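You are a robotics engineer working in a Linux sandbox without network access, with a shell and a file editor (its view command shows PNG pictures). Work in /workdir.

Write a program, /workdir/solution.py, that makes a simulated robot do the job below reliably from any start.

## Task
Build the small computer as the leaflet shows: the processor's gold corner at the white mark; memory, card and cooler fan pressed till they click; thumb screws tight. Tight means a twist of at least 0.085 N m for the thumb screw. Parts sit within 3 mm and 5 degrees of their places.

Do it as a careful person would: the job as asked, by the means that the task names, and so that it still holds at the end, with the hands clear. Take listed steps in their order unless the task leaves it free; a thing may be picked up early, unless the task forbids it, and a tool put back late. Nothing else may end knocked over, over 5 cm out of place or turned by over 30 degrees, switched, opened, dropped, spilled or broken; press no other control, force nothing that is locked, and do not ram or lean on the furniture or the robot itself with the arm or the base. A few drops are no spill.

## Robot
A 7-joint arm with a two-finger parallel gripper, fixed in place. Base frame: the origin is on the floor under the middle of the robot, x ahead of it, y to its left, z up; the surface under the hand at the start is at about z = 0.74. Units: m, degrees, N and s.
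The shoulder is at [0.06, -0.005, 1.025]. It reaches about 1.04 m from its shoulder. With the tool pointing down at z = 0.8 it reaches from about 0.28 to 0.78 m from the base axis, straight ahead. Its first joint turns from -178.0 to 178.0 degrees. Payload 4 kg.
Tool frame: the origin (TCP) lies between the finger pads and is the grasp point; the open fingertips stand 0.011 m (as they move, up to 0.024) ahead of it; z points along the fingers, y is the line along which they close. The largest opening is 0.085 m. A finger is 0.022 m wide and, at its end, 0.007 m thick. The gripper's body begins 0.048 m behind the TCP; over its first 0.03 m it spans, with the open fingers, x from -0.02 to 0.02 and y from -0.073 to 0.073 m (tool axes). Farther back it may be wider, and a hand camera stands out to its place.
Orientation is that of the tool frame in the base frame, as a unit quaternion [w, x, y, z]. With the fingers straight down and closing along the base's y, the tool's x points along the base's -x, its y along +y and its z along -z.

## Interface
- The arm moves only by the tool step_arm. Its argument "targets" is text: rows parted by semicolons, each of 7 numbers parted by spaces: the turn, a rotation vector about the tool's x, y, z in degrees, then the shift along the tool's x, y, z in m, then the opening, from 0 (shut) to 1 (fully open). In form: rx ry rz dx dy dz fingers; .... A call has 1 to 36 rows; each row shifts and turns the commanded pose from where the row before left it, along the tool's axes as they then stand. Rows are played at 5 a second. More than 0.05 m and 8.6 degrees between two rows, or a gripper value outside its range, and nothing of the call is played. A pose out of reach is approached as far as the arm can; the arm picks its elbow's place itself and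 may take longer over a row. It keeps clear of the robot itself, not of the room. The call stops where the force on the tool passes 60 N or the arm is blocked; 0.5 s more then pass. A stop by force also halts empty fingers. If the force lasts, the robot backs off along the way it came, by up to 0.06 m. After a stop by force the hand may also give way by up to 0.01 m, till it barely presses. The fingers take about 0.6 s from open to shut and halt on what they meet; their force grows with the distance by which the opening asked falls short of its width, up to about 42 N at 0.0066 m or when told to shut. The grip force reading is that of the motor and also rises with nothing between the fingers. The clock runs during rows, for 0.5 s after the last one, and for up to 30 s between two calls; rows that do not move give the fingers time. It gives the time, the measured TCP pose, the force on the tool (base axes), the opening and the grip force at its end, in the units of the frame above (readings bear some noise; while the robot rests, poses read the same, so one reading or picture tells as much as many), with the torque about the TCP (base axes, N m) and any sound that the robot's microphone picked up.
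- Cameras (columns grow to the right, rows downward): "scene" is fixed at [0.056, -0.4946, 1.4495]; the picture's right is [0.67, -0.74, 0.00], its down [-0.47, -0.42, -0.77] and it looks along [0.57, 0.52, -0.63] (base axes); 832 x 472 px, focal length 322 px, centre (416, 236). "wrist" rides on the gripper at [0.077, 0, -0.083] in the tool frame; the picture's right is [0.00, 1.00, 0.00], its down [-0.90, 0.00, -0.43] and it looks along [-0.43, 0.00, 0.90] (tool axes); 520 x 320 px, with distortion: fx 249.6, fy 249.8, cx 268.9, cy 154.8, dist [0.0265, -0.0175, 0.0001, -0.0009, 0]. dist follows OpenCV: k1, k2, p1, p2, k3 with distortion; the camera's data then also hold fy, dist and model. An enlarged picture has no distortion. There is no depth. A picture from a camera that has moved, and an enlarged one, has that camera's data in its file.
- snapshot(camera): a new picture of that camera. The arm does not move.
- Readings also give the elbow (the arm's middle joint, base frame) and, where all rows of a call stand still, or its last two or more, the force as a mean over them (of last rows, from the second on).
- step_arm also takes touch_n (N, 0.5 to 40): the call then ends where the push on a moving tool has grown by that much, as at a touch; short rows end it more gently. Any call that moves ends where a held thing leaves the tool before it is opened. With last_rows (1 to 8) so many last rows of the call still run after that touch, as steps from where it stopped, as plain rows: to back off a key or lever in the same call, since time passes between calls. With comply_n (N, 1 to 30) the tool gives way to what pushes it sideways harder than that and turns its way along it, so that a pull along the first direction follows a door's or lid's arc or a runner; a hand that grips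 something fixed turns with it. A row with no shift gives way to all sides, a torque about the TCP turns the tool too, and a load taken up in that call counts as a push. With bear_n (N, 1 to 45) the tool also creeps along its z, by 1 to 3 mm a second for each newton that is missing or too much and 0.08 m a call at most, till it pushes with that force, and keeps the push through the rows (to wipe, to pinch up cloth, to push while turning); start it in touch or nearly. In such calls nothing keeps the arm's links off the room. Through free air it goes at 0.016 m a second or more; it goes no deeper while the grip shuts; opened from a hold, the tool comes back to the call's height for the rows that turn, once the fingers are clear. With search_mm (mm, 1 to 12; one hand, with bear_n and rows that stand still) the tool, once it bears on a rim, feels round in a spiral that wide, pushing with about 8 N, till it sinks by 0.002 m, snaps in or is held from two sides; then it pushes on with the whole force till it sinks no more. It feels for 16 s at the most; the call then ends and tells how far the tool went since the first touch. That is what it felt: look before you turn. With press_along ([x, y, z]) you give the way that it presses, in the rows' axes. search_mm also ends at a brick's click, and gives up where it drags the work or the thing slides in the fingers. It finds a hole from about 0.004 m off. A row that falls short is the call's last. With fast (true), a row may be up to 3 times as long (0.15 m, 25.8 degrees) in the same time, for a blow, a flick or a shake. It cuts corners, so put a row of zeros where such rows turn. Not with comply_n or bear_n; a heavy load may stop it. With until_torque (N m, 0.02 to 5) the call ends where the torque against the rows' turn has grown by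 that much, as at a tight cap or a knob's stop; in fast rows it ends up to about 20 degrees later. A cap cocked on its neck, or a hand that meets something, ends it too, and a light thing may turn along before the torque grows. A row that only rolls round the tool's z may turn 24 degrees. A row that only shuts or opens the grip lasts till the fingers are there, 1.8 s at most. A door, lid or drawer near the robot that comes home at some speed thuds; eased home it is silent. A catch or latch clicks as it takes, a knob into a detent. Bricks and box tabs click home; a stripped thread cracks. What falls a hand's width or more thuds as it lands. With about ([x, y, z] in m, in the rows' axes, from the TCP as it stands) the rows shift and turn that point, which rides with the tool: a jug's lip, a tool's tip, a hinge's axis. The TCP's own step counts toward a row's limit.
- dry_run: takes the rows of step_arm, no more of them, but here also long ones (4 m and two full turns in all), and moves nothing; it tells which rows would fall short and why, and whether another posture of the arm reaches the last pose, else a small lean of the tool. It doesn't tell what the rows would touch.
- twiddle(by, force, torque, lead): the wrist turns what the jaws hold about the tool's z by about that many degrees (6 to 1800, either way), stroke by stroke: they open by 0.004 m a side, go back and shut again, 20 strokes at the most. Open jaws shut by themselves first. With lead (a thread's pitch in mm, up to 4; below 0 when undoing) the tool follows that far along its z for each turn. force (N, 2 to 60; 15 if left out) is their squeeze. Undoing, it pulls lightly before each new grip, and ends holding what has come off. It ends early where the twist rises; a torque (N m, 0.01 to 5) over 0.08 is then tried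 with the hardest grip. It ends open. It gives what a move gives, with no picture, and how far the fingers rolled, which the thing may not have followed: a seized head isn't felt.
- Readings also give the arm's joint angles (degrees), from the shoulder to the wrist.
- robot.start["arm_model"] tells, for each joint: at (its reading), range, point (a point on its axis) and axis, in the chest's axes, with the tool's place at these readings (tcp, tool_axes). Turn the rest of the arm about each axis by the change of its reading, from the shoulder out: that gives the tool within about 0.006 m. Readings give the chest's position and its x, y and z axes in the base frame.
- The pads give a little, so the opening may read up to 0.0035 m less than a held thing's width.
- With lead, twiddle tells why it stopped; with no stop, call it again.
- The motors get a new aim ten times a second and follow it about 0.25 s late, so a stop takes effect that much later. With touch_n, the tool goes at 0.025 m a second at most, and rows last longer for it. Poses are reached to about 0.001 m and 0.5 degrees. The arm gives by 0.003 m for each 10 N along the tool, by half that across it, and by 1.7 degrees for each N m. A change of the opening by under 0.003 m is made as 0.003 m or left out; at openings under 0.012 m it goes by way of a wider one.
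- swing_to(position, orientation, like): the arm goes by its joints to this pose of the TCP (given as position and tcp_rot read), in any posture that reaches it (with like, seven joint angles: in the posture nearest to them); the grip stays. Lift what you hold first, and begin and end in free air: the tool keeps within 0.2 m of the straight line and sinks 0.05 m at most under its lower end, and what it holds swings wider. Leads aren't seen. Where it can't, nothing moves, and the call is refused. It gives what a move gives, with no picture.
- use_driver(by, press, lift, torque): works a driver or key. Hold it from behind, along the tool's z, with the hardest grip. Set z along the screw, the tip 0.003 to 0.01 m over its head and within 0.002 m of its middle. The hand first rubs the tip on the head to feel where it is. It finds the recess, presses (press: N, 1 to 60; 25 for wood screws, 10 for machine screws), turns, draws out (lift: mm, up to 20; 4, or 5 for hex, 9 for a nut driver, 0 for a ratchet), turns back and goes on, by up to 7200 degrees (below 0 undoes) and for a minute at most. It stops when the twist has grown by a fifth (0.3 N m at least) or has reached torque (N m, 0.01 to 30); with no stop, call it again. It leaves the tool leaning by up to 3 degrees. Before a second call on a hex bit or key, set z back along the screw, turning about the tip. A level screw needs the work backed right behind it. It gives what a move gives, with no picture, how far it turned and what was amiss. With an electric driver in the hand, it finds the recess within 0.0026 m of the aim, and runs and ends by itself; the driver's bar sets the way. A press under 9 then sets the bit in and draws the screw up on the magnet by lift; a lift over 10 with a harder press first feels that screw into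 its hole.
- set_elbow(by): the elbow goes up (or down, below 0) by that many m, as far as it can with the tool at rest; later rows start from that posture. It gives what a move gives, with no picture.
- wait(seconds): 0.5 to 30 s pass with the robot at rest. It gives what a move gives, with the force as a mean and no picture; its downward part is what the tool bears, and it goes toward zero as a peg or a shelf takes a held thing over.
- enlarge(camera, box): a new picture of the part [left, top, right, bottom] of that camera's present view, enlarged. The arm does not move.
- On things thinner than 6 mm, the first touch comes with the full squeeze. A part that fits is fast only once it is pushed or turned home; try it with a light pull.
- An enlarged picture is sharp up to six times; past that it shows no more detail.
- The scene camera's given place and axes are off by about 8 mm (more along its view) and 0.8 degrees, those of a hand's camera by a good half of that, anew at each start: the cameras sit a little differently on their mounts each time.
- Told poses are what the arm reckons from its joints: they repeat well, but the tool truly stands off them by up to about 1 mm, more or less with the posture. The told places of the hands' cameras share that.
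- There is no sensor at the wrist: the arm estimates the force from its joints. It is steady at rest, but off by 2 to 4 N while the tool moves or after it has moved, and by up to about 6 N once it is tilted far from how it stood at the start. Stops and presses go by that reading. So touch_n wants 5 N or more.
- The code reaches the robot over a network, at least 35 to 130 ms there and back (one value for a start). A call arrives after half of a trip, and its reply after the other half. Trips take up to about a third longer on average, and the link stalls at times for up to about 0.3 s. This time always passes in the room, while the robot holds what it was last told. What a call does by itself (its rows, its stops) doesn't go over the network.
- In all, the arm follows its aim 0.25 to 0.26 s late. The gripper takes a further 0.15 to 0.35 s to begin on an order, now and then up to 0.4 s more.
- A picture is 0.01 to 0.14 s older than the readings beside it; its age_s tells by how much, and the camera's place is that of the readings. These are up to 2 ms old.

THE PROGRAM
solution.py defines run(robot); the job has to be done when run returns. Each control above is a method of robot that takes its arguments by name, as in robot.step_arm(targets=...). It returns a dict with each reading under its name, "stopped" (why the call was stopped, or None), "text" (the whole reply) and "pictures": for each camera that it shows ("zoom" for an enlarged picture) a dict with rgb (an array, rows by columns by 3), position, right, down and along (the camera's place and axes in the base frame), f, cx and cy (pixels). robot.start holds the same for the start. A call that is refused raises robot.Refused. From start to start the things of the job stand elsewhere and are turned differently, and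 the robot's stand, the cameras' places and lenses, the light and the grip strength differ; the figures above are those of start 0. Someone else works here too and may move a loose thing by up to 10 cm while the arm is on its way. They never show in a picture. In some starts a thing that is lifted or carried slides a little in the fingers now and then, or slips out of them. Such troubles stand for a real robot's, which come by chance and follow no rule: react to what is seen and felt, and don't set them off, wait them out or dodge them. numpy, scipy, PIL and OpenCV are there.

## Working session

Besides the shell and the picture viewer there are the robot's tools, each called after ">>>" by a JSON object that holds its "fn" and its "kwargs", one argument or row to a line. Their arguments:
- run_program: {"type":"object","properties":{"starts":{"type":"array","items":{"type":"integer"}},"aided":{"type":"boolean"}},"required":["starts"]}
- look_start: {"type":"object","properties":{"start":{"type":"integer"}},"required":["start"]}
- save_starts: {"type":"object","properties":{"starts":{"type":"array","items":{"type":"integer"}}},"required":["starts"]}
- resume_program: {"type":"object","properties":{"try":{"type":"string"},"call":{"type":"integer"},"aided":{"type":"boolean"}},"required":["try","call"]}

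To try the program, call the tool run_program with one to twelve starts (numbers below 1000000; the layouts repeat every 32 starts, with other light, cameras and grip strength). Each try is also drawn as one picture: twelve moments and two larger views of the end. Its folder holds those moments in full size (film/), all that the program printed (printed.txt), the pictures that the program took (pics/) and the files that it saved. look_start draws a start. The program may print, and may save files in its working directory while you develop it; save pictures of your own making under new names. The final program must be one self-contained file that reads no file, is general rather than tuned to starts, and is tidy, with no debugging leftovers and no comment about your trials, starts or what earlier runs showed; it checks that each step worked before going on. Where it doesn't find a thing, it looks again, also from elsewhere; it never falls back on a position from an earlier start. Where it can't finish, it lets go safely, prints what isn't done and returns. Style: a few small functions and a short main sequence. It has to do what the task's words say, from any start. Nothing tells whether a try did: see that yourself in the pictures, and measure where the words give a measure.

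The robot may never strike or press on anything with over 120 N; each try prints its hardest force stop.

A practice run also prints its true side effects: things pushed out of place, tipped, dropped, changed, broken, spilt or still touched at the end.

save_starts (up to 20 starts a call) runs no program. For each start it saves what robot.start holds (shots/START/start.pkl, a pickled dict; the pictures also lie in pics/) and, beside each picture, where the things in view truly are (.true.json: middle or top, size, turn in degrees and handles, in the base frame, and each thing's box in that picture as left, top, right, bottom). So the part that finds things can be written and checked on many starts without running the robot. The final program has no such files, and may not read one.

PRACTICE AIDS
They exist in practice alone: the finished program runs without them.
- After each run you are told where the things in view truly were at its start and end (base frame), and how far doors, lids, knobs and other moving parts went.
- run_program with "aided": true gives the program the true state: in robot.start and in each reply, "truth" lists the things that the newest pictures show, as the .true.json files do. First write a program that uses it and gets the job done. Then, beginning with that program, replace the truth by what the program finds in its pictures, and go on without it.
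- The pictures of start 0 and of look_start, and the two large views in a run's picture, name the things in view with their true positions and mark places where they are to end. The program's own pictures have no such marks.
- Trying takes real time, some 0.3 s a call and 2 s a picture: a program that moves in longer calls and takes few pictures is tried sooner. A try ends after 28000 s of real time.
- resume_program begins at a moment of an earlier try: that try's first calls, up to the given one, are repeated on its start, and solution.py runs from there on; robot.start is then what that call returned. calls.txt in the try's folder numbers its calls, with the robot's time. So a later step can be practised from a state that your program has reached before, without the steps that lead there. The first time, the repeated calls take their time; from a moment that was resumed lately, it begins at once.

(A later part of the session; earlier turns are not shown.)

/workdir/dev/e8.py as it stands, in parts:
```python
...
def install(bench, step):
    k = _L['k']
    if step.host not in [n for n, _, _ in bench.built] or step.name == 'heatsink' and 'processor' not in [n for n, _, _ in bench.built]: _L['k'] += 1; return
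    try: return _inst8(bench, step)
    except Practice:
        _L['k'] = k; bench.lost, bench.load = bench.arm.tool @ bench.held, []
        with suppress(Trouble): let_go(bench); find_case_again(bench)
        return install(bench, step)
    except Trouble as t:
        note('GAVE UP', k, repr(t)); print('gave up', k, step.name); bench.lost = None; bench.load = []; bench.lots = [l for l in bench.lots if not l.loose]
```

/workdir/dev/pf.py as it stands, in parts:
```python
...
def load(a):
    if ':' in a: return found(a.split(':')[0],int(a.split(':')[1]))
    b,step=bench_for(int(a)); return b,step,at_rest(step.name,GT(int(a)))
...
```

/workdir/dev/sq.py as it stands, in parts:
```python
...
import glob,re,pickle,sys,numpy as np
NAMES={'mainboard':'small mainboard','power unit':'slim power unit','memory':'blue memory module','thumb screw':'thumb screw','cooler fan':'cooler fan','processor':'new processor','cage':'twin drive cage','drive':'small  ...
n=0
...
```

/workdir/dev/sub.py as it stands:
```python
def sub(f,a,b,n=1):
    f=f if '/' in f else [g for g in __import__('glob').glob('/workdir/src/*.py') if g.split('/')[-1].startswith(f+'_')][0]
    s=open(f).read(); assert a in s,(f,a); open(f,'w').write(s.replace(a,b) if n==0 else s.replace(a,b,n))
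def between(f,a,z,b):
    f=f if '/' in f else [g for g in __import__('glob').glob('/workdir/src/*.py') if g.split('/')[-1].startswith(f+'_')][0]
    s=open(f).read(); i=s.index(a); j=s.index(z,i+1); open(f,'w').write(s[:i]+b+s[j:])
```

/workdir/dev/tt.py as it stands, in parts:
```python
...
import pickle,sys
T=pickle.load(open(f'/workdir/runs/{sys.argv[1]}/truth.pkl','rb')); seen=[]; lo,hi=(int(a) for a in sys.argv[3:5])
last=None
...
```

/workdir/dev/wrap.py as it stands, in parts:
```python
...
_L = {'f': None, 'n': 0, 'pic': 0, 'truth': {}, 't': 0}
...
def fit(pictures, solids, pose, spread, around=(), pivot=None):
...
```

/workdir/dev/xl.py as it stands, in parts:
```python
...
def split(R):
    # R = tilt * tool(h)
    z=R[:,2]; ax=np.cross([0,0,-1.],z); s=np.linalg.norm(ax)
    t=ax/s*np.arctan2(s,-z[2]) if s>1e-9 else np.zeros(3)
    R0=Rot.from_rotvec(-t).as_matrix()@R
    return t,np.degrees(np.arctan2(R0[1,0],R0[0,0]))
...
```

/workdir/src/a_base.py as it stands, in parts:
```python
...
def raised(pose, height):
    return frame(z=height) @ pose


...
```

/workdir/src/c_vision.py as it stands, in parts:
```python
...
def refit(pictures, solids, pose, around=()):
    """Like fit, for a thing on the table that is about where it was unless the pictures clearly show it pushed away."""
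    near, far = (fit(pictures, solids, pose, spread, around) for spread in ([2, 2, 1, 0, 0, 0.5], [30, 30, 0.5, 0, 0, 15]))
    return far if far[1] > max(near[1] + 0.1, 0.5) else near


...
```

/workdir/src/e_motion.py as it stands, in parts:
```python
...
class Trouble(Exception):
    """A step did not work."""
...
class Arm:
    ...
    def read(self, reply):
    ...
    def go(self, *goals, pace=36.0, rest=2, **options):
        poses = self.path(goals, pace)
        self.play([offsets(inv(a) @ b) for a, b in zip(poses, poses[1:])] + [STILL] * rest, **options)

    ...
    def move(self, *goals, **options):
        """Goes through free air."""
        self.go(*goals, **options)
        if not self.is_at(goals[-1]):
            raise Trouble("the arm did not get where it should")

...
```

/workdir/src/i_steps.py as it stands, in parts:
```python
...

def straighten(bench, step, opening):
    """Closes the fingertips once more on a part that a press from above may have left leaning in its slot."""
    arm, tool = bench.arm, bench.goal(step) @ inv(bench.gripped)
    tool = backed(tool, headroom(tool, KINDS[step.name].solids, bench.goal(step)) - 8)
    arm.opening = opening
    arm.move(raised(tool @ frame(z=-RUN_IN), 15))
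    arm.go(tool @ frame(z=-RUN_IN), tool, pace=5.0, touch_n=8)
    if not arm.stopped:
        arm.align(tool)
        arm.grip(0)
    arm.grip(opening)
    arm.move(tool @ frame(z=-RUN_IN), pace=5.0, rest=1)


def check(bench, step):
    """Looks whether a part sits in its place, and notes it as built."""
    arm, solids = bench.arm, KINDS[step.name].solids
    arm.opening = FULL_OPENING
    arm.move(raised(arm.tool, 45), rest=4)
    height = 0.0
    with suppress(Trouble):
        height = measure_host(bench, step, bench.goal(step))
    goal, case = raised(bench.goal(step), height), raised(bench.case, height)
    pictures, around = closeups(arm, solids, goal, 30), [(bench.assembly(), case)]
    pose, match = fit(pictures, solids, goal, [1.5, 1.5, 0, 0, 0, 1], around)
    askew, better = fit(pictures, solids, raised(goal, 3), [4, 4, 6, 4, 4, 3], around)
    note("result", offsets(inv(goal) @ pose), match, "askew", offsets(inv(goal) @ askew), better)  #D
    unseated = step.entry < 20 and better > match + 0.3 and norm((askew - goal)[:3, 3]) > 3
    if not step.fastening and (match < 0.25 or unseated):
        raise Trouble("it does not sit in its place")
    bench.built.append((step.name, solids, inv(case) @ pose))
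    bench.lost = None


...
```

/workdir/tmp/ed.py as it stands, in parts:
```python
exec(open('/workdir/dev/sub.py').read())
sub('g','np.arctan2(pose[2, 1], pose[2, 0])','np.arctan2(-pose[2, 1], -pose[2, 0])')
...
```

```bash
cd /workdir && export OMP_NUM_THREADS=1 && python - <<'E'
exec(open('/workdir/dev/sub.py').read())
sub('c','''    near, far = (fit(pictures, solids, pose, spread, around) for spread in ([2, 2, 1, 0, 0, 0.5], [30, 30, 0.5, 0, 0, 15]))
''','''    near = fit(pictures, solids, pose, [2, 2, 1, 0, 0, 0.5], around)
    far = fit(pictures, solids, pose, [30, 30, 0.5, 0, 0, 15], around) if near[1] < 0.48 else near
''')
sub('i','''        straighten(bench, step, opening)
    check''','''        with suppress(Trouble):
            straighten(bench, step, opening)
    check''')
sub('i','''    arm.move(raised(arm.tool, 45), rest=4)
    height = 0.0''','''    arm.go(raised(arm.tool, 45), rest=4)
    height = 0.0''')
open('/workdir/dev/e8.py','a').write('''_fl8 = find_lost
def find_lost(bench, name):
    if _L.get('nf', (0, 0))[0] == _L['k'] and _L['nf'][1] >= 3: raise Trouble('not searched again')
    try: _fl8(bench, name); _L['nf'] = (0, 0)
    except Trouble: _L['nf'] = (_L['k'], (_L['nf'][1] if _L.get('nf', (0, 0))[0] == _L['k'] else 0) + 1); raise
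_L['nf'] = (0, 0)
''')
import glob,pickle,re
for f in sorted(glob.glob('/workdir/runs/0[23]*/log.txt')):
    t=open(f).read()
    F=re.findall(r"FOUND (\d+) case fan .*up \[(.*?)\] m.*'tilt', (\d+), (\d+), 'yaw', ([-\d.]+), ([-\d]+)",t)
    if F:
        T=pickle.load(open(f[:-7]+'truth.pkl','rb')); last=[x for k in sorted(T) for x in T[k] if x['name']=='white case fan'][-1]
        print(f.split('/')[-2],[(a,c,d,e,g) for a,b,c,d,e,g in F],'END',last['centre'][2],last['tilt'],last['yaw'])
print(last)
E
```

```text
028_start9 [('7', '0', '90', '-129.0', '-109')] END 0.778 90 30.0
033_start1 [('16', '90', '90', '-131.0', '-131'), ('17', '90', '90', '-143.0', '-162'), ('18', '0', '0', '-93.0', '-93'), ('19', '0', '0', '177.0', '177'), ('20', '0', '0', '177.0', '177'), ('21', '0', '0', '177.0', '177'), ('22', '0', '0', '177.0', '177'), ('23', '0', '0', '177.0', '177'), ('24', '0', '0', '177.0', '177'), ('25', '0', '0', '177.0', '177')] END 0.77 0 177.0
033_start15 [('9', '90', '90', '-100.0', '-100'), ('10', '90', '90', '-1.0', '-75')] END 0.778 0 -45.0
033_start19 [('15', '90', '90', '-62.0', '-62')] END 0.778 0 -44.0
033_start5 [('26', '90', '90', '139.0', '139'), ('27', '0', '0', '77.0', '77')] END 0.778 0 -45.0
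033_start6 [('29', '74', '75', '-166.0', '-166')] END 0.778 0 -45.0
033_start8 [('9', '90', '90', '106.0', '16'), ('10', '90', '90', '61.0', '-29'), ('11', '90', '0', '148.0', '70')] END 0.778 90 -151.0
034_start35 [('3', '90', '90', '-63.0', '-64'), ('4', '0', '1', '72.0', '72')] END 0.778 0 -45.0
{'name': 'white case fan', 'centre': [0.414, 0.278, 0.778], 'size': [0.06, 0.015, 0.06], 'yaw': -45.0, 'tilt': 0, 'foot_top_z': [0.748, 0.808]}
```

```bash
cd /workdir && cat build.sh | head -40 && ls runs | tail -5 && wc -l src/*.py && cat dev/e8.py | cut -c1-200 | head -80
```

```text
#!/bin/bash
# build.sh final | build.sh '{cfg}' [experiment.py]
cd /workdir; cat src/[a-z]_*.py > solution.py
if [ "$1" != final ]; then echo "CFG = ${1:-dict()}" >> solution.py; cat dev/wrap.py $2 >> solution.py; else sed -i '/#D$/d' solution.py; fi
python -c "import ast;ast.parse(open('solution.py').read())"
040_start82
041_start65
041_start69
041_start76
041_start80
   122 src/a_base.py
   194 src/b_models.py
   209 src/c_vision.py
    95 src/d_detect.py
   199 src/e_motion.py
   205 src/f_bench.py
   297 src/g_lost.py
   239 src/h_plan.py
   388 src/i_steps.py
  1948 total
# practice drops with recovery: the first carry of the chosen steps lets go on the way
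_ins8, _inst8, _tig8 = insert, install, tighten
_L['dropped'] = []
class Practice(Exception): pass
def insert(bench, step):
    arm = bench.arm; k0 = _L['k'] - 1
    if k0 in CFG.get('drop', ()) and _L['dropped'].count(k0) < CFG.get('times', 1) and isinstance(step.host, str):
        _L['dropped'].append(k0); rng = np.random.default_rng(int(arm.lens['f'] * 1000) + CFG.get('seed', 0) + 77 * k0 + 1000 * len(_L['dropped']))
        poses = arm.path(bench.route(raised(bench.goal(step) @ inv(bench.held), step.entry + 20))); n = len(poses)
        k = int(rng.integers(1, max(n - 5, 2))); rows = [offsets(inv(a) @ b) for a, b in zip(poses, poses[1:])]
        tilt = np.r_[0, 0, 0, rng.normal() * 3, rng.normal() * 3, 0]
        arm.play(rows[:k - 1] + [rows[k - 1] + tilt * (norm(tilt) + norm(rows[k - 1][3:]) < 8)])
        arm.opening = min(arm.width + 14, FULL_OPENING); arm.play(rows[k:k + 4] + [STILL] * 2)
        note('TROUBLE practice drop at row', k, 'of', n); raise Practice()
    return _ins8(bench, step)
def tighten(bench, slide):
    if CFG.get('tight'): return _tig8(bench, slide)
    bench.arm.call('twiddle', by=200, force=15, lead=1.0); return True
def install(bench, step):
    k = _L['k']
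    if step.host not in [n for n, _, _ in bench.built] or step.name == 'heatsink' and 'processor' not in [n for n, _, _ in bench.built]: _L['k'] += 1; return
    try: return _inst8(bench, step)
    except Practice:
        _L['k'] = k; bench.lost, bench.load = bench.arm.tool @ bench.held, []
        with suppress(Trouble): let_go(bench); find_case_again(bench)
        return install(bench, step)
    except Trouble as t:
        note('GAVE UP', k, repr(t)); print('gave up', k, step.name); bench.lost = None; bench.load = []; bench.lots = [l for l in bench.lots if not l.loose]
_fl8 = find_lost
def find_lost(bench, name):
    if _L.get('nf', (0, 0))[0] == _L['k'] and _L['nf'][1] >= 3: raise Trouble('not searched again')
    try: _fl8(bench, name); _L['nf'] = (0, 0)
    except Trouble: _L['nf'] = (_L['k'], (_L['nf'][1] if _L.get('nf', (0, 0))[0] == _L['k'] else 0) + 1); raise
_L['nf'] = (0, 0)
```

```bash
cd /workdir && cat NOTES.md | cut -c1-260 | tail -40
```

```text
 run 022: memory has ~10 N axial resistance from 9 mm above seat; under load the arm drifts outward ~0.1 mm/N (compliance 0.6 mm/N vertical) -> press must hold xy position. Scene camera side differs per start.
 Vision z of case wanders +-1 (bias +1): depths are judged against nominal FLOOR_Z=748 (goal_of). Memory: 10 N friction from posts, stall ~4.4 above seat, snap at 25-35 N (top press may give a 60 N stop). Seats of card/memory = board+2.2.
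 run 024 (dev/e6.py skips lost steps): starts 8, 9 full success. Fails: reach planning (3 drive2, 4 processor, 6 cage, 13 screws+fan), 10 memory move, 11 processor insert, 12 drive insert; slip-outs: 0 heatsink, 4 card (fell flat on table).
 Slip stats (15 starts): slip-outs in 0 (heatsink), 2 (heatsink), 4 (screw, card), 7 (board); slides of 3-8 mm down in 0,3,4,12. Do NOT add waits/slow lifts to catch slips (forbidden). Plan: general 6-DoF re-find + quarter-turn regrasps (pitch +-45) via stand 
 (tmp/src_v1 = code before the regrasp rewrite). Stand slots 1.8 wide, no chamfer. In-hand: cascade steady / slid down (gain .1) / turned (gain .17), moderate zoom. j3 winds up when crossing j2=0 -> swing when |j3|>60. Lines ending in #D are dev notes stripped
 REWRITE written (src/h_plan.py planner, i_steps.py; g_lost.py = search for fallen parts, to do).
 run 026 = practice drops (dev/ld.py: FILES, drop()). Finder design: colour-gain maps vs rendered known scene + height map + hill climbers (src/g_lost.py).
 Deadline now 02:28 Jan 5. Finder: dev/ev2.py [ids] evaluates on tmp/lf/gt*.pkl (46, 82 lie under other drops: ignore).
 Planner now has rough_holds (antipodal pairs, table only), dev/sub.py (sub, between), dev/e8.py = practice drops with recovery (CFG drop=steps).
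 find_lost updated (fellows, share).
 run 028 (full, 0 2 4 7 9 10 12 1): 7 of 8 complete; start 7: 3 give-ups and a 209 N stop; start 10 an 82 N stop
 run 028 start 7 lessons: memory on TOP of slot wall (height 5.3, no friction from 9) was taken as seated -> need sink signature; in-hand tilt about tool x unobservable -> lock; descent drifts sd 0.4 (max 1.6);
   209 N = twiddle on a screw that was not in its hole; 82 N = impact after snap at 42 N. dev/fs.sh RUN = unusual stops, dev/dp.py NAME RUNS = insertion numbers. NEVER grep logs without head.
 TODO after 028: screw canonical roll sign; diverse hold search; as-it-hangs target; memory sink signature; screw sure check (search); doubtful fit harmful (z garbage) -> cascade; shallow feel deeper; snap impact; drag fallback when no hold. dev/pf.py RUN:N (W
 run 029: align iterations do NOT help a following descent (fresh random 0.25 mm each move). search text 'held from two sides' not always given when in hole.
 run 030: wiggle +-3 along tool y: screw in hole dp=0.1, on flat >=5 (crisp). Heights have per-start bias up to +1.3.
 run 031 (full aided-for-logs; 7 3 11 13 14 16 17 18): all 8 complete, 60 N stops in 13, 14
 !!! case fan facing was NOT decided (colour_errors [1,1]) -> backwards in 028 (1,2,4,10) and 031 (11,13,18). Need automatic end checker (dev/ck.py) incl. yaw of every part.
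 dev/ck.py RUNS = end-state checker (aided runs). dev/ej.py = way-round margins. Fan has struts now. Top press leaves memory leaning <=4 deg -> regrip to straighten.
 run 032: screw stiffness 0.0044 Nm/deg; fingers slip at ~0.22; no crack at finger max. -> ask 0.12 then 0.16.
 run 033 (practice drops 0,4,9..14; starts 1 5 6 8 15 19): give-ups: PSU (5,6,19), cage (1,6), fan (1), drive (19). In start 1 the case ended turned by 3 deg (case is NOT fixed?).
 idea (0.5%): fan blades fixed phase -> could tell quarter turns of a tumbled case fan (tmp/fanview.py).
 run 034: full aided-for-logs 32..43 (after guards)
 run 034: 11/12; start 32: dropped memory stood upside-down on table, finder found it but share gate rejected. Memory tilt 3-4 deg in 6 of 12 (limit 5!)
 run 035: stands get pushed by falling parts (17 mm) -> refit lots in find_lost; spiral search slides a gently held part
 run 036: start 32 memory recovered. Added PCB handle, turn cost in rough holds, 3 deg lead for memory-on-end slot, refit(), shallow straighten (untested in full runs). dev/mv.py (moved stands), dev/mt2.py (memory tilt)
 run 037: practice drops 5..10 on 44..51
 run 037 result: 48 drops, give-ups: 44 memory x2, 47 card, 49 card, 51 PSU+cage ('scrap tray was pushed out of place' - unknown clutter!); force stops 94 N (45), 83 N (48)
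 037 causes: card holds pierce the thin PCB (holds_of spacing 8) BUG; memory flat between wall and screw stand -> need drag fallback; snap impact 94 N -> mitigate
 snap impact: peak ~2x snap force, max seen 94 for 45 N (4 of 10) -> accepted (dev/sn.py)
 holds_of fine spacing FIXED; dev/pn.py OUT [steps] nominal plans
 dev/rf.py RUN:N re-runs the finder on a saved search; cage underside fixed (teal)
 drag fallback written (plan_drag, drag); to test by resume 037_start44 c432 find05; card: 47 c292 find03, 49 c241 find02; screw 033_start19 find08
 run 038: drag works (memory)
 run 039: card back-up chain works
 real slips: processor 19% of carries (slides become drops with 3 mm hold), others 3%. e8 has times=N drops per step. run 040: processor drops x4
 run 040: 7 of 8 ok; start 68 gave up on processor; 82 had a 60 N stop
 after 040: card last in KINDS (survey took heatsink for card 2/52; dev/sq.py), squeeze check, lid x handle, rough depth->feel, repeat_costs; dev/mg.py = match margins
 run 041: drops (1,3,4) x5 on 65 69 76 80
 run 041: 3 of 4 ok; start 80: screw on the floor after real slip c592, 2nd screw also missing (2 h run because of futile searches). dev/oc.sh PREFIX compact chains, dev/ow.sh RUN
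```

```bash
cd /workdir && ./build.sh 'dict(tight=True)' dev/e8.py && wc -l solution.py
```

```text
2085 solution.py
```

>>> {"fn": "run_program", "kwargs": {
  "starts": [108,109,110,111,112,113,114,115,96,97,98,99],
  "aided": true
}}

```text
start 108: the program ran to its end; ended at 1558 s after 584 calls; force stops 0; side effects: none; picture: runs/042_start108/film.png
truly, at the start (base frame, m): small mainboard middle [0.289, 0.697, 0.768], turned -47.0 degrees; new processor middle [0.227, 0.378, 0.756], turned -29.0 degrees; small heatsink middle [0.185, 0.51, 0.757], turned -164.0 degrees; slim power unit middle [0.631, 0.336, 0.761], turned -41.0 degrees; twin drive cage middle [0.633, 0.19, 0.763], turned -26.0 degrees; small hard drive middle [0.703, 0.147, 0.78], turned -52.0 degrees; small hard drive middle [0.724, 0.12, 0.78], turned -52.0 degrees; white case fan middle [0.82, 0.263, 0.77], turned 167.0 degrees; thumb screw middle [0.297, 0.327, 0.763], turned -36.0 degrees; thumb screw middle [0.331, 0.302, 0.763], turned -36.0 degrees; thumb screw middle [0.365, 0.278, 0.763], turned -36.0 degrees; cooler fan middle [0.06, 0.564, 0.747], turned 78.0 degrees; blue memory module middle [0.481, 0.114, 0.76], turned -32.0 degrees; blue memory module middle [0.498, 0.141, 0.76], turned -32.0 degrees; network card middle [0.391, 0.212, 0.769], turned -61.0 degrees; processor rest middle [0.227, 0.378, 0.747], turned -29.0 degrees
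truly, at the end (base frame, m): small mainboard middle [0.392, 0.497, 0.77], turned -45.0 degrees; small heatsink middle [0.415, 0.5, 0.782], turned -45.0 degrees; slim power unit middle [0.533, 0.373, 0.769], turned -45.0 degrees; twin drive cage middle [0.486, 0.421, 0.779], turned -45.0 degrees; small hard drive middle [0.488, 0.442, 0.794], turned -45.0 degrees; small hard drive middle [0.506, 0.424, 0.794], turned -45.0 degrees; white case fan middle [0.413, 0.348, 0.778], turned -45.0 degrees; thumb screw middle [0.282, 0.497, 0.765], turned -34.0 degrees; thumb screw middle [0.477, 0.474, 0.765], turned -65.0 degrees; thumb screw middle [0.442, 0.377, 0.765], turned -58.0 degrees; cooler fan middle [0.415, 0.5, 0.801], turned 46.0 degrees; blue memory module middle [0.369, 0.466, 0.775], turned -45.0 degrees; blue memory module middle [0.354, 0.45, 0.775], turned -45.0 degrees; network card middle [0.375, 0.567, 0.784], turned -45.0 degrees; small computer case middle [0.433, 0.442, 0.775], turned -45.0 degrees; screw stand middle [0.331, 0.302, 0.748], turned -36.0 degrees

start 109: the program ran to its end; ended at 1612 s after 567 calls; force stops 1, the hardest at 83 N; side effects: none; picture: runs/042_start109/film.png
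truly, at the start (base frame, m): small mainboard middle [0.566, 0.285, 0.768], turned -114.0 degrees; new processor middle [0.372, 0.139, 0.756], turned -100.0 degrees; small heatsink middle [0.3, 0.216, 0.757], turned -178.0 degrees; slim power unit middle [0.51, -0.263, 0.761], turned 87.0 degrees; twin drive cage middle [0.453, -0.435, 0.763], turned 125.0 degrees; small hard drive middle [0.636, -0.341, 0.78], turned -66.0 degrees; small hard drive middle [0.65, -0.372, 0.78], turned -66.0 degrees; white case fan middle [0.792, -0.393, 0.77], turned -72.0 degrees; thumb screw middle [0.331, 0.013, 0.763], turned -105.0 degrees; thumb screw middle [0.32, -0.028, 0.763], turned -105.0 degrees; thumb screw middle [0.309, -0.068, 0.763], turned -105.0 degrees; cooler fan middle [0.384, 0.353, 0.747], turned -75.0 degrees; blue memory module middle [0.365, -0.29, 0.76], turned -102.0 degrees; blue memory module middle [0.396, -0.297, 0.76], turned -102.0 degrees; network card middle [0.34, -0.145, 0.769], turned -85.0 degrees; memory stand middle [0.381, -0.294, 0.746], turned -102.0 degrees
truly, at the end (base frame, m): small mainboard middle [0.529, 0.025, 0.77], turned -90.0 degrees; small heatsink middle [0.548, 0.011, 0.782], turned -90.0 degrees; slim power unit middle [0.542, -0.163, 0.769], turned -90.0 degrees; twin drive cage middle [0.541, -0.095, 0.779], turned -90.0 degrees; small hard drive middle [0.559, -0.083, 0.794], turned -90.0 degrees; small hard drive middle [0.557, -0.108, 0.794], turned -90.0 degrees; white case fan middle [0.439, -0.096, 0.778], turned -89.0 degrees; thumb screw middle [0.479, -0.096, 0.765], turned -132.0 degrees; thumb screw middle [0.573, -0.052, 0.765], turned -96.0 degrees; thumb screw middle [0.451, 0.102, 0.765], turned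 -109.0 degrees; cooler fan middle [0.548, 0.011, 0.801], turned -90.0 degrees; blue memory module middle [0.491, 0.019, 0.775], turned -90.0 degrees; blue memory module middle [0.469, 0.019, 0.775], turned -90.0 degrees; network card middle [0.567, 0.087, 0.784], turned -90.0 degrees; small computer case middle [0.519, -0.043, 0.775], turned -90.0 degrees; card stand middle [0.345, -0.138, 0.746], turned 5.0 degrees

start 110: the program ran to its end; ended at 1536 s after 565 calls; force stops 1, the hardest at 93 N; side effects: none; picture: runs/042_start110/film.png
truly, at the start (base frame, m): small mainboard middle [0.176, 0.659, 0.768], turned -79.0 degrees; new processor middle [0.209, 0.377, 0.756], turned -80.0 degrees; small heatsink middle [0.046, 0.534, 0.757], turned -43.0 degrees; slim power unit middle [0.594, 0.259, 0.761], turned -71.0 degrees; twin drive cage middle [0.78, 0.087, 0.763], turned 153.0 degrees; small hard drive middle [0.607, 0.07, 0.78], turned -49.0 degrees; small hard drive middle [0.63, 0.044, 0.78], turned -49.0 degrees; white case fan middle [0.513, -0.005, 0.77], turned 89.0 degrees; thumb screw middle [0.291, 0.26, 0.763], turned -26.0 degrees; thumb screw middle [0.329, 0.242, 0.763], turned -26.0 degrees; cooler fan middle [0.128, 0.429, 0.747], turned 20.0 degrees; blue memory module middle [0.492, 0.12, 0.76], turned -49.0 degrees; blue memory module middle [0.516, 0.141, 0.76], turned -49.0 degrees; network card middle [0.358, 0.177, 0.769], turned -46.0 degrees; memory stand middle [0.504, 0.131, 0.746], turned -49.0 degrees; card stand middle [0.357, 0.186, 0.746], turned 44.0 degrees
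truly, at the end (base frame, m): small mainboard middle [0.356, 0.463, 0.77], turned -45.0 degrees; small heatsink middle [0.379, 0.466, 0.782], turned -45.0 degrees; slim power unit middle [0.499, 0.338, 0.769], turned -45.0 degrees; twin drive cage middle [0.45, 0.386, 0.779], turned -45.0 degrees; small hard drive middle [0.453, 0.407, 0.794], turned -45.0 degrees; small hard drive middle [0.471, 0.389, 0.794], turned -45.0 degrees; white case fan middle [0.378, 0.314, 0.778], turned -45.0 degrees; thumb screw middle [0.247, 0.463, 0.765], turned -42.0 degrees; thumb screw middle [0.441, 0.439, 0.765], turned -19.0 degrees; thumb screw middle [0.406, 0.342, 0.765], turned -24.0 degrees; cooler fan middle [0.379, 0.466, 0.801], turned -45.0 degrees; blue memory module middle [0.333, 0.432, 0.775], turned -45.0 degrees; blue memory module middle [0.318, 0.416, 0.775], turned -45.0 degrees; network card middle [0.339, 0.533, 0.784], turned -45.0 degrees; small computer case middle [0.397, 0.408, 0.775], turned -45.0 degrees; leaflet middle [0.668, 0.563, 0.873], turned -30.0 degrees

start 111: the program ran to its end; ended at 1550 s after 564 calls; force stops 0; side effects: none; picture: runs/042_start111/film.png
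truly, at the start (base frame, m): small mainboard middle [0.177, 0.602, 0.768], turned -33.0 degrees; new processor middle [0.177, 0.384, 0.756], turned -19.0 degrees; small heatsink middle [0.033, 0.502, 0.757], turned 60.0 degrees; slim power unit middle [0.549, 0.271, 0.761], turned 132.0 degrees; twin drive cage middle [0.61, 0.207, 0.763], turned 150.0 degrees; small hard drive middle [0.685, 0.156, 0.78], turned -25.0 degrees; small hard drive middle [0.715, 0.142, 0.78], turned -25.0 degrees; white case fan middle [0.618, 0.066, 0.77], turned -108.0 degrees; thumb screw middle [0.205, 0.294, 0.763], turned -44.0 degrees; thumb screw middle [0.235, 0.265, 0.763], turned -44.0 degrees; thumb screw middle [0.265, 0.236, 0.763], turned -44.0 degrees; cooler fan middle [-0.016, 0.635, 0.747], turned -70.0 degrees; blue memory module middle [0.498, 0.104, 0.76], turned -52.0 degrees; blue memory module middle [0.523, 0.123, 0.76], turned -52.0 degrees; network card middle [0.344, 0.197, 0.769], turned -14.0 degrees; processor rest middle [0.177, 0.384, 0.747], turned -19.0 degrees
truly, at the end (base frame, m): small mainboard middle [0.356, 0.462, 0.77], turned -45.0 degrees; small heatsink middle [0.378, 0.465, 0.782], turned 135.0 degrees; slim power unit middle [0.499, 0.338, 0.769], turned -45.0 degrees; twin drive cage middle [0.45, 0.386, 0.779], turned -45.0 degrees; small hard drive middle [0.453, 0.406, 0.794], turned -45.0 degrees; small hard drive middle [0.471, 0.389, 0.794], turned -45.0 degrees; white case fan middle [0.379, 0.313, 0.778], turned -45.0 degrees; thumb screw middle [0.407, 0.341, 0.765], turned -90.0 degrees; thumb screw middle [0.442, 0.439, 0.765], turned -53.0 degrees; thumb screw middle [0.247, 0.462, 0.765], turned -71.0 degrees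; cooler fan middle [0.378, 0.465, 0.801], turned -135.0 degrees; blue memory module middle [0.333, 0.431, 0.775], turned -45.0 degrees; blue memory module middle [0.318, 0.415, 0.775], turned -45.0 degrees; network card middle [0.339, 0.533, 0.784], turned -45.0 degrees; small computer case middle [0.398, 0.407, 0.775], turned -45.0 degrees; card stand middle [0.339, 0.204, 0.746], turned 77.0 degrees

start 112: the program ran to its end; ended at 1465 s after 524 calls; force stops 0; side effects: none; picture: runs/042_start112/film.png
truly, at the start (base frame, m): small mainboard middle [0.252, 0.663, 0.768], turned -40.0 degrees; new processor middle [0.233, 0.362, 0.756], turned -50.0 degrees; small heatsink middle [0.188, 0.493, 0.757], turned 157.0 degrees; slim power unit middle [0.701, 0.283, 0.761], turned -41.0 degrees; twin drive cage middle [0.651, 0.049, 0.763], turned 131.0 degrees; small hard drive middle [0.829, 0.25, 0.78], turned -56.0 degrees; small hard drive middle [0.848, 0.222, 0.78], turned -56.0 degrees; white case fan middle [0.824, 0.086, 0.77], turned -113.0 degrees; thumb screw middle [0.304, 0.327, 0.763], turned -63.0 degrees; thumb screw middle [0.343, 0.252, 0.763], turned -63.0 degrees; cooler fan middle [0.055, 0.578, 0.747], turned 21.0 degrees; blue memory module middle [0.584, 0.151, 0.76], turned -23.0 degrees; blue memory module middle [0.597, 0.18, 0.76], turned -23.0 degrees; network card middle [0.429, 0.182, 0.769], turned -65.0 degrees; card stand middle [0.431, 0.191, 0.746], turned 25.0 degrees; memory stand middle [0.591, 0.165, 0.746], turned -23.0 degrees
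truly, at the end (base frame, m): small mainboard middle [0.427, 0.462, 0.77], turned -45.0 degrees; small heatsink middle [0.449, 0.466, 0.782], turned 135.0 degrees; slim power unit middle [0.569, 0.338, 0.769], turned -45.0 degrees; twin drive cage middle [0.521, 0.386, 0.779], turned -45.0 degrees; small hard drive middle [0.524, 0.407, 0.794], turned -45.0 degrees; small hard drive middle [0.54, 0.389, 0.794], turned -45.0 degrees; white case fan middle [0.449, 0.314, 0.778], turned -45.0 degrees; thumb screw middle [0.477, 0.342, 0.765], turned -86.0 degrees; thumb screw middle [0.512, 0.439, 0.765], turned -94.0 degrees; thumb screw middle [0.318, 0.462, 0.765], turned -36.0 degrees; cooler fan middle [0.449, 0.466, 0.801], turned -45.0 degrees; blue memory module middle [0.404, 0.431, 0.775], turned -45.0 degrees; blue memory module middle [0.388, 0.415, 0.775], turned -45.0 degrees; network card middle [0.41, 0.533, 0.784], turned -45.0 degrees; small computer case middle [0.468, 0.407, 0.775], turned -45.0 degrees; leaflet middle [0.685, 0.608, 0.873], turned -48.0 degrees

start 113: the program ran to its end; ended at 1490 s after 531 calls; force stops 0; side effects: none; picture: runs/042_start113/film.png
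truly, at the start (base frame, m): small mainboard middle [0.279, 0.68, 0.768], turned -50.0 degrees; new processor middle [0.257, 0.346, 0.756], turned -19.0 degrees; small heatsink middle [0.141, 0.52, 0.757], turned 67.0 degrees; slim power unit middle [0.753, -0.01, 0.761], turned 151.0 degrees; twin drive cage middle [0.664, 0.249, 0.763], turned 73.0 degrees; small hard drive middle [0.74, 0.169, 0.78], turned -48.0 degrees; small hard drive middle [0.763, 0.144, 0.78], turned -48.0 degrees; white case fan middle [0.698, 0.046, 0.77], turned 39.0 degrees; thumb screw middle [0.351, 0.336, 0.763], turned -45.0 degrees; thumb screw middle [0.381, 0.306, 0.763], turned -45.0 degrees; thumb screw middle [0.41, 0.276, 0.763], turned -45.0 degrees; cooler fan middle [0.011, 0.595, 0.747], turned -19.0 degrees; blue memory module middle [0.569, 0.131, 0.76], turned -26.0 degrees; blue memory module middle [0.583, 0.16, 0.76], turned -26.0 degrees; network card middle [0.42, 0.172, 0.769], turned -62.0 degrees; card stand middle [0.422, 0.181, 0.746], turned 28.0 degrees
truly, at the end (base frame, m): small mainboard middle [0.427, 0.463, 0.77], turned -45.0 degrees; small heatsink middle [0.45, 0.466, 0.782], turned 135.0 degrees; slim power unit middle [0.569, 0.338, 0.769], turned -45.0 degrees; twin drive cage middle [0.521, 0.386, 0.779], turned -45.0 degrees; small hard drive middle [0.524, 0.406, 0.794], turned -45.0 degrees; small hard drive middle [0.541, 0.388, 0.794], turned -45.0 degrees; white case fan middle [0.449, 0.313, 0.778], turned -45.0 degrees; thumb screw middle [0.512, 0.439, 0.765], turned -61.0 degrees; thumb screw middle [0.318, 0.462, 0.765], turned -36.0 degrees; thumb screw middle [0.477, 0.342, 0.765], turned -57.0 degrees; cooler fan middle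 [0.45, 0.466, 0.801], turned -45.0 degrees; blue memory module middle [0.404, 0.432, 0.775], turned -45.0 degrees; blue memory module middle [0.389, 0.416, 0.775], turned -45.0 degrees; network card middle [0.41, 0.533, 0.784], turned -45.0 degrees; small computer case middle [0.468, 0.407, 0.775], turned -45.0 degrees; screw stand middle [0.381, 0.306, 0.748], turned -45.0 degrees

start 114: the program ran to its end; ended at 1493 s after 537 calls; force stops 0; side effects: none; picture: runs/042_start114/film.png
truly, at the start (base frame, m): small mainboard middle [0.215, 0.641, 0.768], turned -18.0 degrees; new processor middle [0.197, 0.319, 0.756], turned -38.0 degrees; small heatsink middle [0.091, 0.486, 0.757], turned 123.0 degrees; slim power unit middle [0.58, 0.29, 0.761], turned -42.0 degrees; twin drive cage middle [0.675, -0.02, 0.763], turned 47.0 degrees; small hard drive middle [0.729, 0.162, 0.78], turned -24.0 degrees; small hard drive middle [0.76, 0.148, 0.78], turned -24.0 degrees; white case fan middle [0.407, 0.088, 0.77], turned -151.0 degrees; thumb screw middle [0.294, 0.305, 0.763], turned -64.0 degrees; thumb screw middle [0.313, 0.267, 0.763], turned -64.0 degrees; thumb screw middle [0.331, 0.23, 0.763], turned -64.0 degrees; cooler fan middle [-0.017, 0.583, 0.747], turned 67.0 degrees; blue memory module middle [0.498, 0.128, 0.76], turned -33.0 degrees; blue memory module middle [0.516, 0.155, 0.76], turned -33.0 degrees; network card middle [0.369, 0.166, 0.769], turned -36.0 degrees; processor rest middle [0.197, 0.319, 0.747], turned -38.0 degrees
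truly, at the end (base frame, m): small mainboard middle [0.356, 0.462, 0.77], turned -45.0 degrees; small heatsink middle [0.379, 0.466, 0.782], turned 135.0 degrees; slim power unit middle [0.499, 0.338, 0.769], turned -45.0 degrees; twin drive cage middle [0.45, 0.386, 0.779], turned -45.0 degrees; small hard drive middle [0.453, 0.406, 0.794], turned -45.0 degrees; small hard drive middle [0.47, 0.388, 0.794], turned -45.0 degrees; white case fan middle [0.378, 0.314, 0.778], turned -45.0 degrees; thumb screw middle [0.407, 0.342, 0.765], turned -92.0 degrees; thumb screw middle [0.442, 0.439, 0.765], turned -86.0 degrees; thumb screw middle [0.247, 0.463, 0.765], turned -36.0 degrees; cooler fan middle [0.379, 0.466, 0.801], turned 45.0 degrees; blue memory module middle [0.334, 0.431, 0.775], turned -45.0 degrees; blue memory module middle [0.318, 0.416, 0.775], turned -45.0 degrees; network card middle [0.34, 0.533, 0.784], turned -45.0 degrees; small computer case middle [0.398, 0.407, 0.775], turned -45.0 degrees; screw stand middle [0.313, 0.267, 0.748], turned -64.0 degrees

start 115: the program ran to its end; ended at 1438 s after 513 calls; force stops 0; side effects: none; picture: runs/042_start115/film.png
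truly, at the start (base frame, m): small mainboard middle [0.252, 0.613, 0.768], turned -51.0 degrees; new processor middle [0.242, 0.338, 0.756], turned -42.0 degrees; small heatsink middle [0.198, 0.45, 0.757], turned -51.0 degrees; slim power unit middle [0.681, 0.297, 0.761], turned -60.0 degrees; twin drive cage middle [0.858, 0.268, 0.763], turned 156.0 degrees; small hard drive middle [0.687, 0.09, 0.78], turned -46.0 degrees; small hard drive middle [0.711, 0.066, 0.78], turned -46.0 degrees; white case fan middle [0.897, 0.086, 0.77], turned -49.0 degrees; thumb screw middle [0.321, 0.282, 0.763], turned -49.0 degrees; thumb screw middle [0.348, 0.25, 0.763], turned -49.0 degrees; thumb screw middle [0.376, 0.219, 0.763], turned -49.0 degrees; cooler fan middle [0.073, 0.55, 0.747], turned 120.0 degrees; blue memory module middle [0.599, 0.166, 0.76], turned -52.0 degrees; blue memory module middle [0.624, 0.186, 0.76], turned -52.0 degrees; network card middle [0.456, 0.139, 0.769], turned -34.0 degrees; card stand middle [0.453, 0.148, 0.746], turned 56.0 degrees
truly, at the end (base frame, m): small mainboard middle [0.427, 0.462, 0.77], turned -45.0 degrees; small heatsink middle [0.45, 0.465, 0.782], turned -45.0 degrees; slim power unit middle [0.57, 0.338, 0.769], turned -45.0 degrees; twin drive cage middle [0.521, 0.386, 0.779], turned -45.0 degrees; small hard drive middle [0.524, 0.406, 0.794], turned -45.0 degrees; small hard drive middle [0.541, 0.389, 0.794], turned -45.0 degrees; white case fan middle [0.449, 0.313, 0.778], turned -45.0 degrees; thumb screw middle [0.477, 0.342, 0.765], turned -62.0 degrees; thumb screw middle [0.318, 0.462, 0.765], turned -36.0 degrees; thumb screw middle [0.512, 0.439, 0.765], turned -58.0 degrees; cooler fan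 middle [0.45, 0.465, 0.801], turned 45.0 degrees; blue memory module middle [0.404, 0.431, 0.775], turned -45.0 degrees; blue memory module middle [0.389, 0.415, 0.775], turned -45.0 degrees; network card middle [0.41, 0.533, 0.784], turned -45.0 degrees; small computer case middle [0.468, 0.407, 0.775], turned -45.0 degrees; memory stand middle [0.611, 0.176, 0.746], turned -53.0 degrees

start 96: the program ran to its end; ended at 1434 s after 495 calls; force stops 0; side effects: none; picture: runs/042_start96/film.png
truly, at the start (base frame, m): small mainboard middle [0.582, 0.369, 0.768], turned -102.0 degrees; new processor middle [0.318, 0.219, 0.756], turned -98.0 degrees; small heatsink middle [0.412, 0.343, 0.757], turned 149.0 degrees; slim power unit middle [0.51, -0.156, 0.761], turned -93.0 degrees; twin drive cage middle [0.721, -0.215, 0.763], turned 124.0 degrees; small hard drive middle [0.644, -0.339, 0.78], turned -111.0 degrees; small hard drive middle [0.632, -0.371, 0.78], turned -111.0 degrees; white case fan middle [0.409, -0.421, 0.77], turned -38.0 degrees; thumb screw middle [0.32, 0.069, 0.763], turned -62.0 degrees; thumb screw middle [0.34, 0.032, 0.763], turned -62.0 degrees; thumb screw middle [0.359, -0.005, 0.763], turned -62.0 degrees; cooler fan middle [0.416, 0.493, 0.747], turned -117.0 degrees; blue memory module middle [0.364, -0.177, 0.76], turned -105.0 degrees; blue memory module middle [0.395, -0.185, 0.76], turned -105.0 degrees; network card middle [0.353, -0.086, 0.769], turned -90.0 degrees; small computer case middle [0.519, 0.057, 0.775], turned -90.0 degrees
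truly, at the end (base frame, m): small mainboard middle [0.528, 0.126, 0.77], turned -90.0 degrees; small heatsink middle [0.546, 0.112, 0.782], turned -90.0 degrees; slim power unit middle [0.541, -0.063, 0.769], turned -90.0 degrees; twin drive cage middle [0.541, 0.005, 0.779], turned -90.0 degrees; small hard drive middle [0.557, 0.017, 0.794], turned -90.0 degrees; small hard drive middle [0.557, -0.008, 0.794], turned -90.0 degrees; white case fan middle [0.439, 0.004, 0.778], turned -90.0 degrees; thumb screw middle [0.452, 0.203, 0.765], turned -106.0 degrees; thumb screw middle [0.572, 0.049, 0.765], turned -77.0 degrees; thumb screw middle [0.479, 0.005, 0.765], turned -75.0 degrees; cooler fan middle [0.546, 0.112, 0.801], turned -180.0 degrees; blue memory module middle [0.49, 0.12, 0.775], turned -90.0 degrees; blue memory module middle [0.468, 0.12, 0.775], turned -90.0 degrees; network card middle [0.566, 0.187, 0.784], turned -90.0 degrees; small computer case middle [0.519, 0.057, 0.775], turned -90.0 degrees; card stand middle [0.359, -0.078, 0.746], turned 0.0 degrees

start 97: the program ran to its end; ended at 1546 s after 538 calls; force stops 0; side effects: none; picture: runs/042_start97/film.png
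truly, at the start (base frame, m): small mainboard middle [0.169, 0.642, 0.768], turned -42.0 degrees; new processor middle [0.189, 0.369, 0.756], turned -20.0 degrees; small heatsink middle [0.118, 0.464, 0.757], turned 137.0 degrees; slim power unit middle [0.475, 0.024, 0.761], turned 41.0 degrees; twin drive cage middle [0.567, 0.265, 0.763], turned -22.0 degrees; small hard drive middle [0.693, 0.149, 0.78], turned -52.0 degrees; small hard drive middle [0.713, 0.122, 0.78], turned -52.0 degrees; white case fan middle [0.825, 0.222, 0.77], turned -140.0 degrees; thumb screw middle [0.248, 0.322, 0.763], turned -43.0 degrees; thumb screw middle [0.278, 0.294, 0.763], turned -43.0 degrees; thumb screw middle [0.309, 0.265, 0.763], turned -43.0 degrees; cooler fan middle [-0.022, 0.545, 0.747], turned -9.0 degrees; blue memory module middle [0.514, 0.108, 0.76], turned -61.0 degrees; blue memory module middle [0.542, 0.123, 0.76], turned -61.0 degrees; network card middle [0.386, 0.189, 0.769], turned -40.0 degrees; card stand middle [0.385, 0.198, 0.746], turned 50.0 degrees
truly, at the end (base frame, m): small mainboard middle [0.356, 0.462, 0.77], turned -45.0 degrees; small heatsink middle [0.379, 0.466, 0.782], turned 135.0 degrees; slim power unit middle [0.499, 0.338, 0.769], turned -45.0 degrees; twin drive cage middle [0.45, 0.386, 0.779], turned -45.0 degrees; small hard drive middle [0.453, 0.407, 0.794], turned -45.0 degrees; small hard drive middle [0.471, 0.389, 0.794], turned -45.0 degrees; white case fan middle [0.378, 0.314, 0.778], turned -45.0 degrees; thumb screw middle [0.407, 0.342, 0.765], turned -60.0 degrees; thumb screw middle [0.442, 0.439, 0.765], turned -61.0 degrees; thumb screw middle [0.247, 0.463, 0.765], turned -35.0 degrees; cooler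 fan middle [0.379, 0.466, 0.801], turned -45.0 degrees; blue memory module middle [0.333, 0.431, 0.775], turned -45.0 degrees; blue memory module middle [0.318, 0.416, 0.775], turned -45.0 degrees; network card middle [0.339, 0.533, 0.784], turned -45.0 degrees; leaflet middle [0.62, 0.504, 0.873], turned -46.0 degrees; small computer case middle [0.398, 0.407, 0.775], turned -45.0 degrees

start 98: the program ran to its end; ended at 1464 s after 535 calls; force stops 0; side effects: none; picture: runs/042_start98/film.png
truly, at the start (base frame, m): small mainboard middle [0.312, 0.593, 0.768], turned -45.0 degrees; new processor middle [0.205, 0.314, 0.756], turned -52.0 degrees; small heatsink middle [0.249, 0.429, 0.757], turned -139.0 degrees; slim power unit middle [0.823, 0.25, 0.761], turned -125.0 degrees; twin drive cage middle [0.701, -0.066, 0.763], turned 36.0 degrees; small hard drive middle [0.727, 0.201, 0.78], turned -76.0 degrees; small hard drive middle [0.735, 0.168, 0.78], turned -76.0 degrees; white case fan middle [0.727, 0.061, 0.77], turned -122.0 degrees; thumb screw middle [0.326, 0.277, 0.763], turned -42.0 degrees; thumb screw middle [0.357, 0.249, 0.763], turned -42.0 degrees; thumb screw middle [0.388, 0.221, 0.763], turned -42.0 degrees; cooler fan middle [0.143, 0.527, 0.747], turned 69.0 degrees; blue memory module middle [0.565, 0.09, 0.76], turned -52.0 degrees; blue memory module middle [0.59, 0.11, 0.76], turned -52.0 degrees; network card middle [0.455, 0.08, 0.769], turned -53.0 degrees; processor rest middle [0.205, 0.314, 0.747], turned -52.0 degrees
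truly, at the end (base frame, m): small mainboard middle [0.427, 0.392, 0.77], turned -45.0 degrees; small heatsink middle [0.45, 0.395, 0.782], turned -45.0 degrees; slim power unit middle [0.57, 0.267, 0.769], turned -45.0 degrees; twin drive cage middle [0.521, 0.315, 0.779], turned -45.0 degrees; small hard drive middle [0.542, 0.318, 0.794], turned -45.0 degrees; small hard drive middle [0.525, 0.336, 0.794], turned -45.0 degrees; white case fan middle [0.449, 0.243, 0.778], turned -45.0 degrees; thumb screw middle [0.318, 0.392, 0.765], turned -60.0 degrees; thumb screw middle [0.512, 0.368, 0.765], turned -53.0 degrees; thumb screw middle [0.477, 0.271, 0.765], turned -60.0 degrees; cooler fan middle [0.45, 0.395, 0.801], turned 46.0 degrees; blue memory module middle [0.405, 0.361, 0.775], turned -45.0 degrees; blue memory module middle [0.389, 0.345, 0.775], turned -45.0 degrees; network card middle [0.41, 0.462, 0.784], turned -45.0 degrees; small computer case middle [0.468, 0.337, 0.775], turned -45.0 degrees; screw stand middle [0.357, 0.249, 0.748], turned -42.0 degrees

start 99: the program ran to its end; ended at 1522 s after 542 calls; force stops 0; side effects: none; picture: runs/042_start99/film.png
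truly, at the start (base frame, m): small mainboard middle [0.254, 0.658, 0.768], turned -41.0 degrees; new processor middle [0.188, 0.381, 0.756], turned -25.0 degrees; small heatsink middle [0.165, 0.515, 0.757], turned 174.0 degrees; slim power unit middle [0.644, 0.361, 0.761], turned -134.0 degrees; twin drive cage middle [0.713, 0.221, 0.763], turned -59.0 degrees; small hard drive middle [0.796, 0.176, 0.78], turned -12.0 degrees; small hard drive middle [0.829, 0.169, 0.78], turned -12.0 degrees; white case fan middle [0.596, -0.063, 0.77], turned -47.0 degrees; thumb screw middle [0.307, 0.29, 0.763], turned -60.0 degrees; thumb screw middle [0.328, 0.253, 0.763], turned -60.0 degrees; thumb screw middle [0.349, 0.217, 0.763], turned -60.0 degrees; cooler fan middle [0.054, 0.664, 0.747], turned 8.0 degrees; blue memory module middle [0.529, 0.077, 0.76], turned -74.0 degrees; blue memory module middle [0.56, 0.086, 0.76], turned -74.0 degrees; network card middle [0.373, 0.144, 0.769], turned -33.0 degrees; processor rest middle [0.188, 0.381, 0.747], turned -25.0 degrees
truly, at the end (base frame, m): small mainboard middle [0.391, 0.426, 0.77], turned -45.0 degrees; small heatsink middle [0.413, 0.429, 0.782], turned 135.0 degrees; slim power unit middle [0.534, 0.303, 0.769], turned -45.0 degrees; twin drive cage middle [0.485, 0.35, 0.779], turned -45.0 degrees; small hard drive middle [0.489, 0.37, 0.794], turned -45.0 degrees; small hard drive middle [0.506, 0.353, 0.794], turned -45.0 degrees; white case fan middle [0.414, 0.278, 0.778], turned -45.0 degrees; thumb screw middle [0.442, 0.306, 0.765], turned -90.0 degrees; thumb screw middle [0.477, 0.403, 0.765], turned -53.0 degrees; cooler fan middle [0.413, 0.429, 0.801], turned -45.0 degrees; blue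 memory module middle [0.369, 0.395, 0.775], turned -45.0 degrees; blue memory module middle [0.353, 0.38, 0.775], turned -45.0 degrees; network card middle [0.375, 0.497, 0.784], turned -45.0 degrees; small computer case middle [0.433, 0.372, 0.775], turned -45.0 degrees; screw stand middle [0.328, 0.253, 0.748], turned -60.0 degrees; card stand middle [0.371, 0.152, 0.746], turned 57.0 degrees
```

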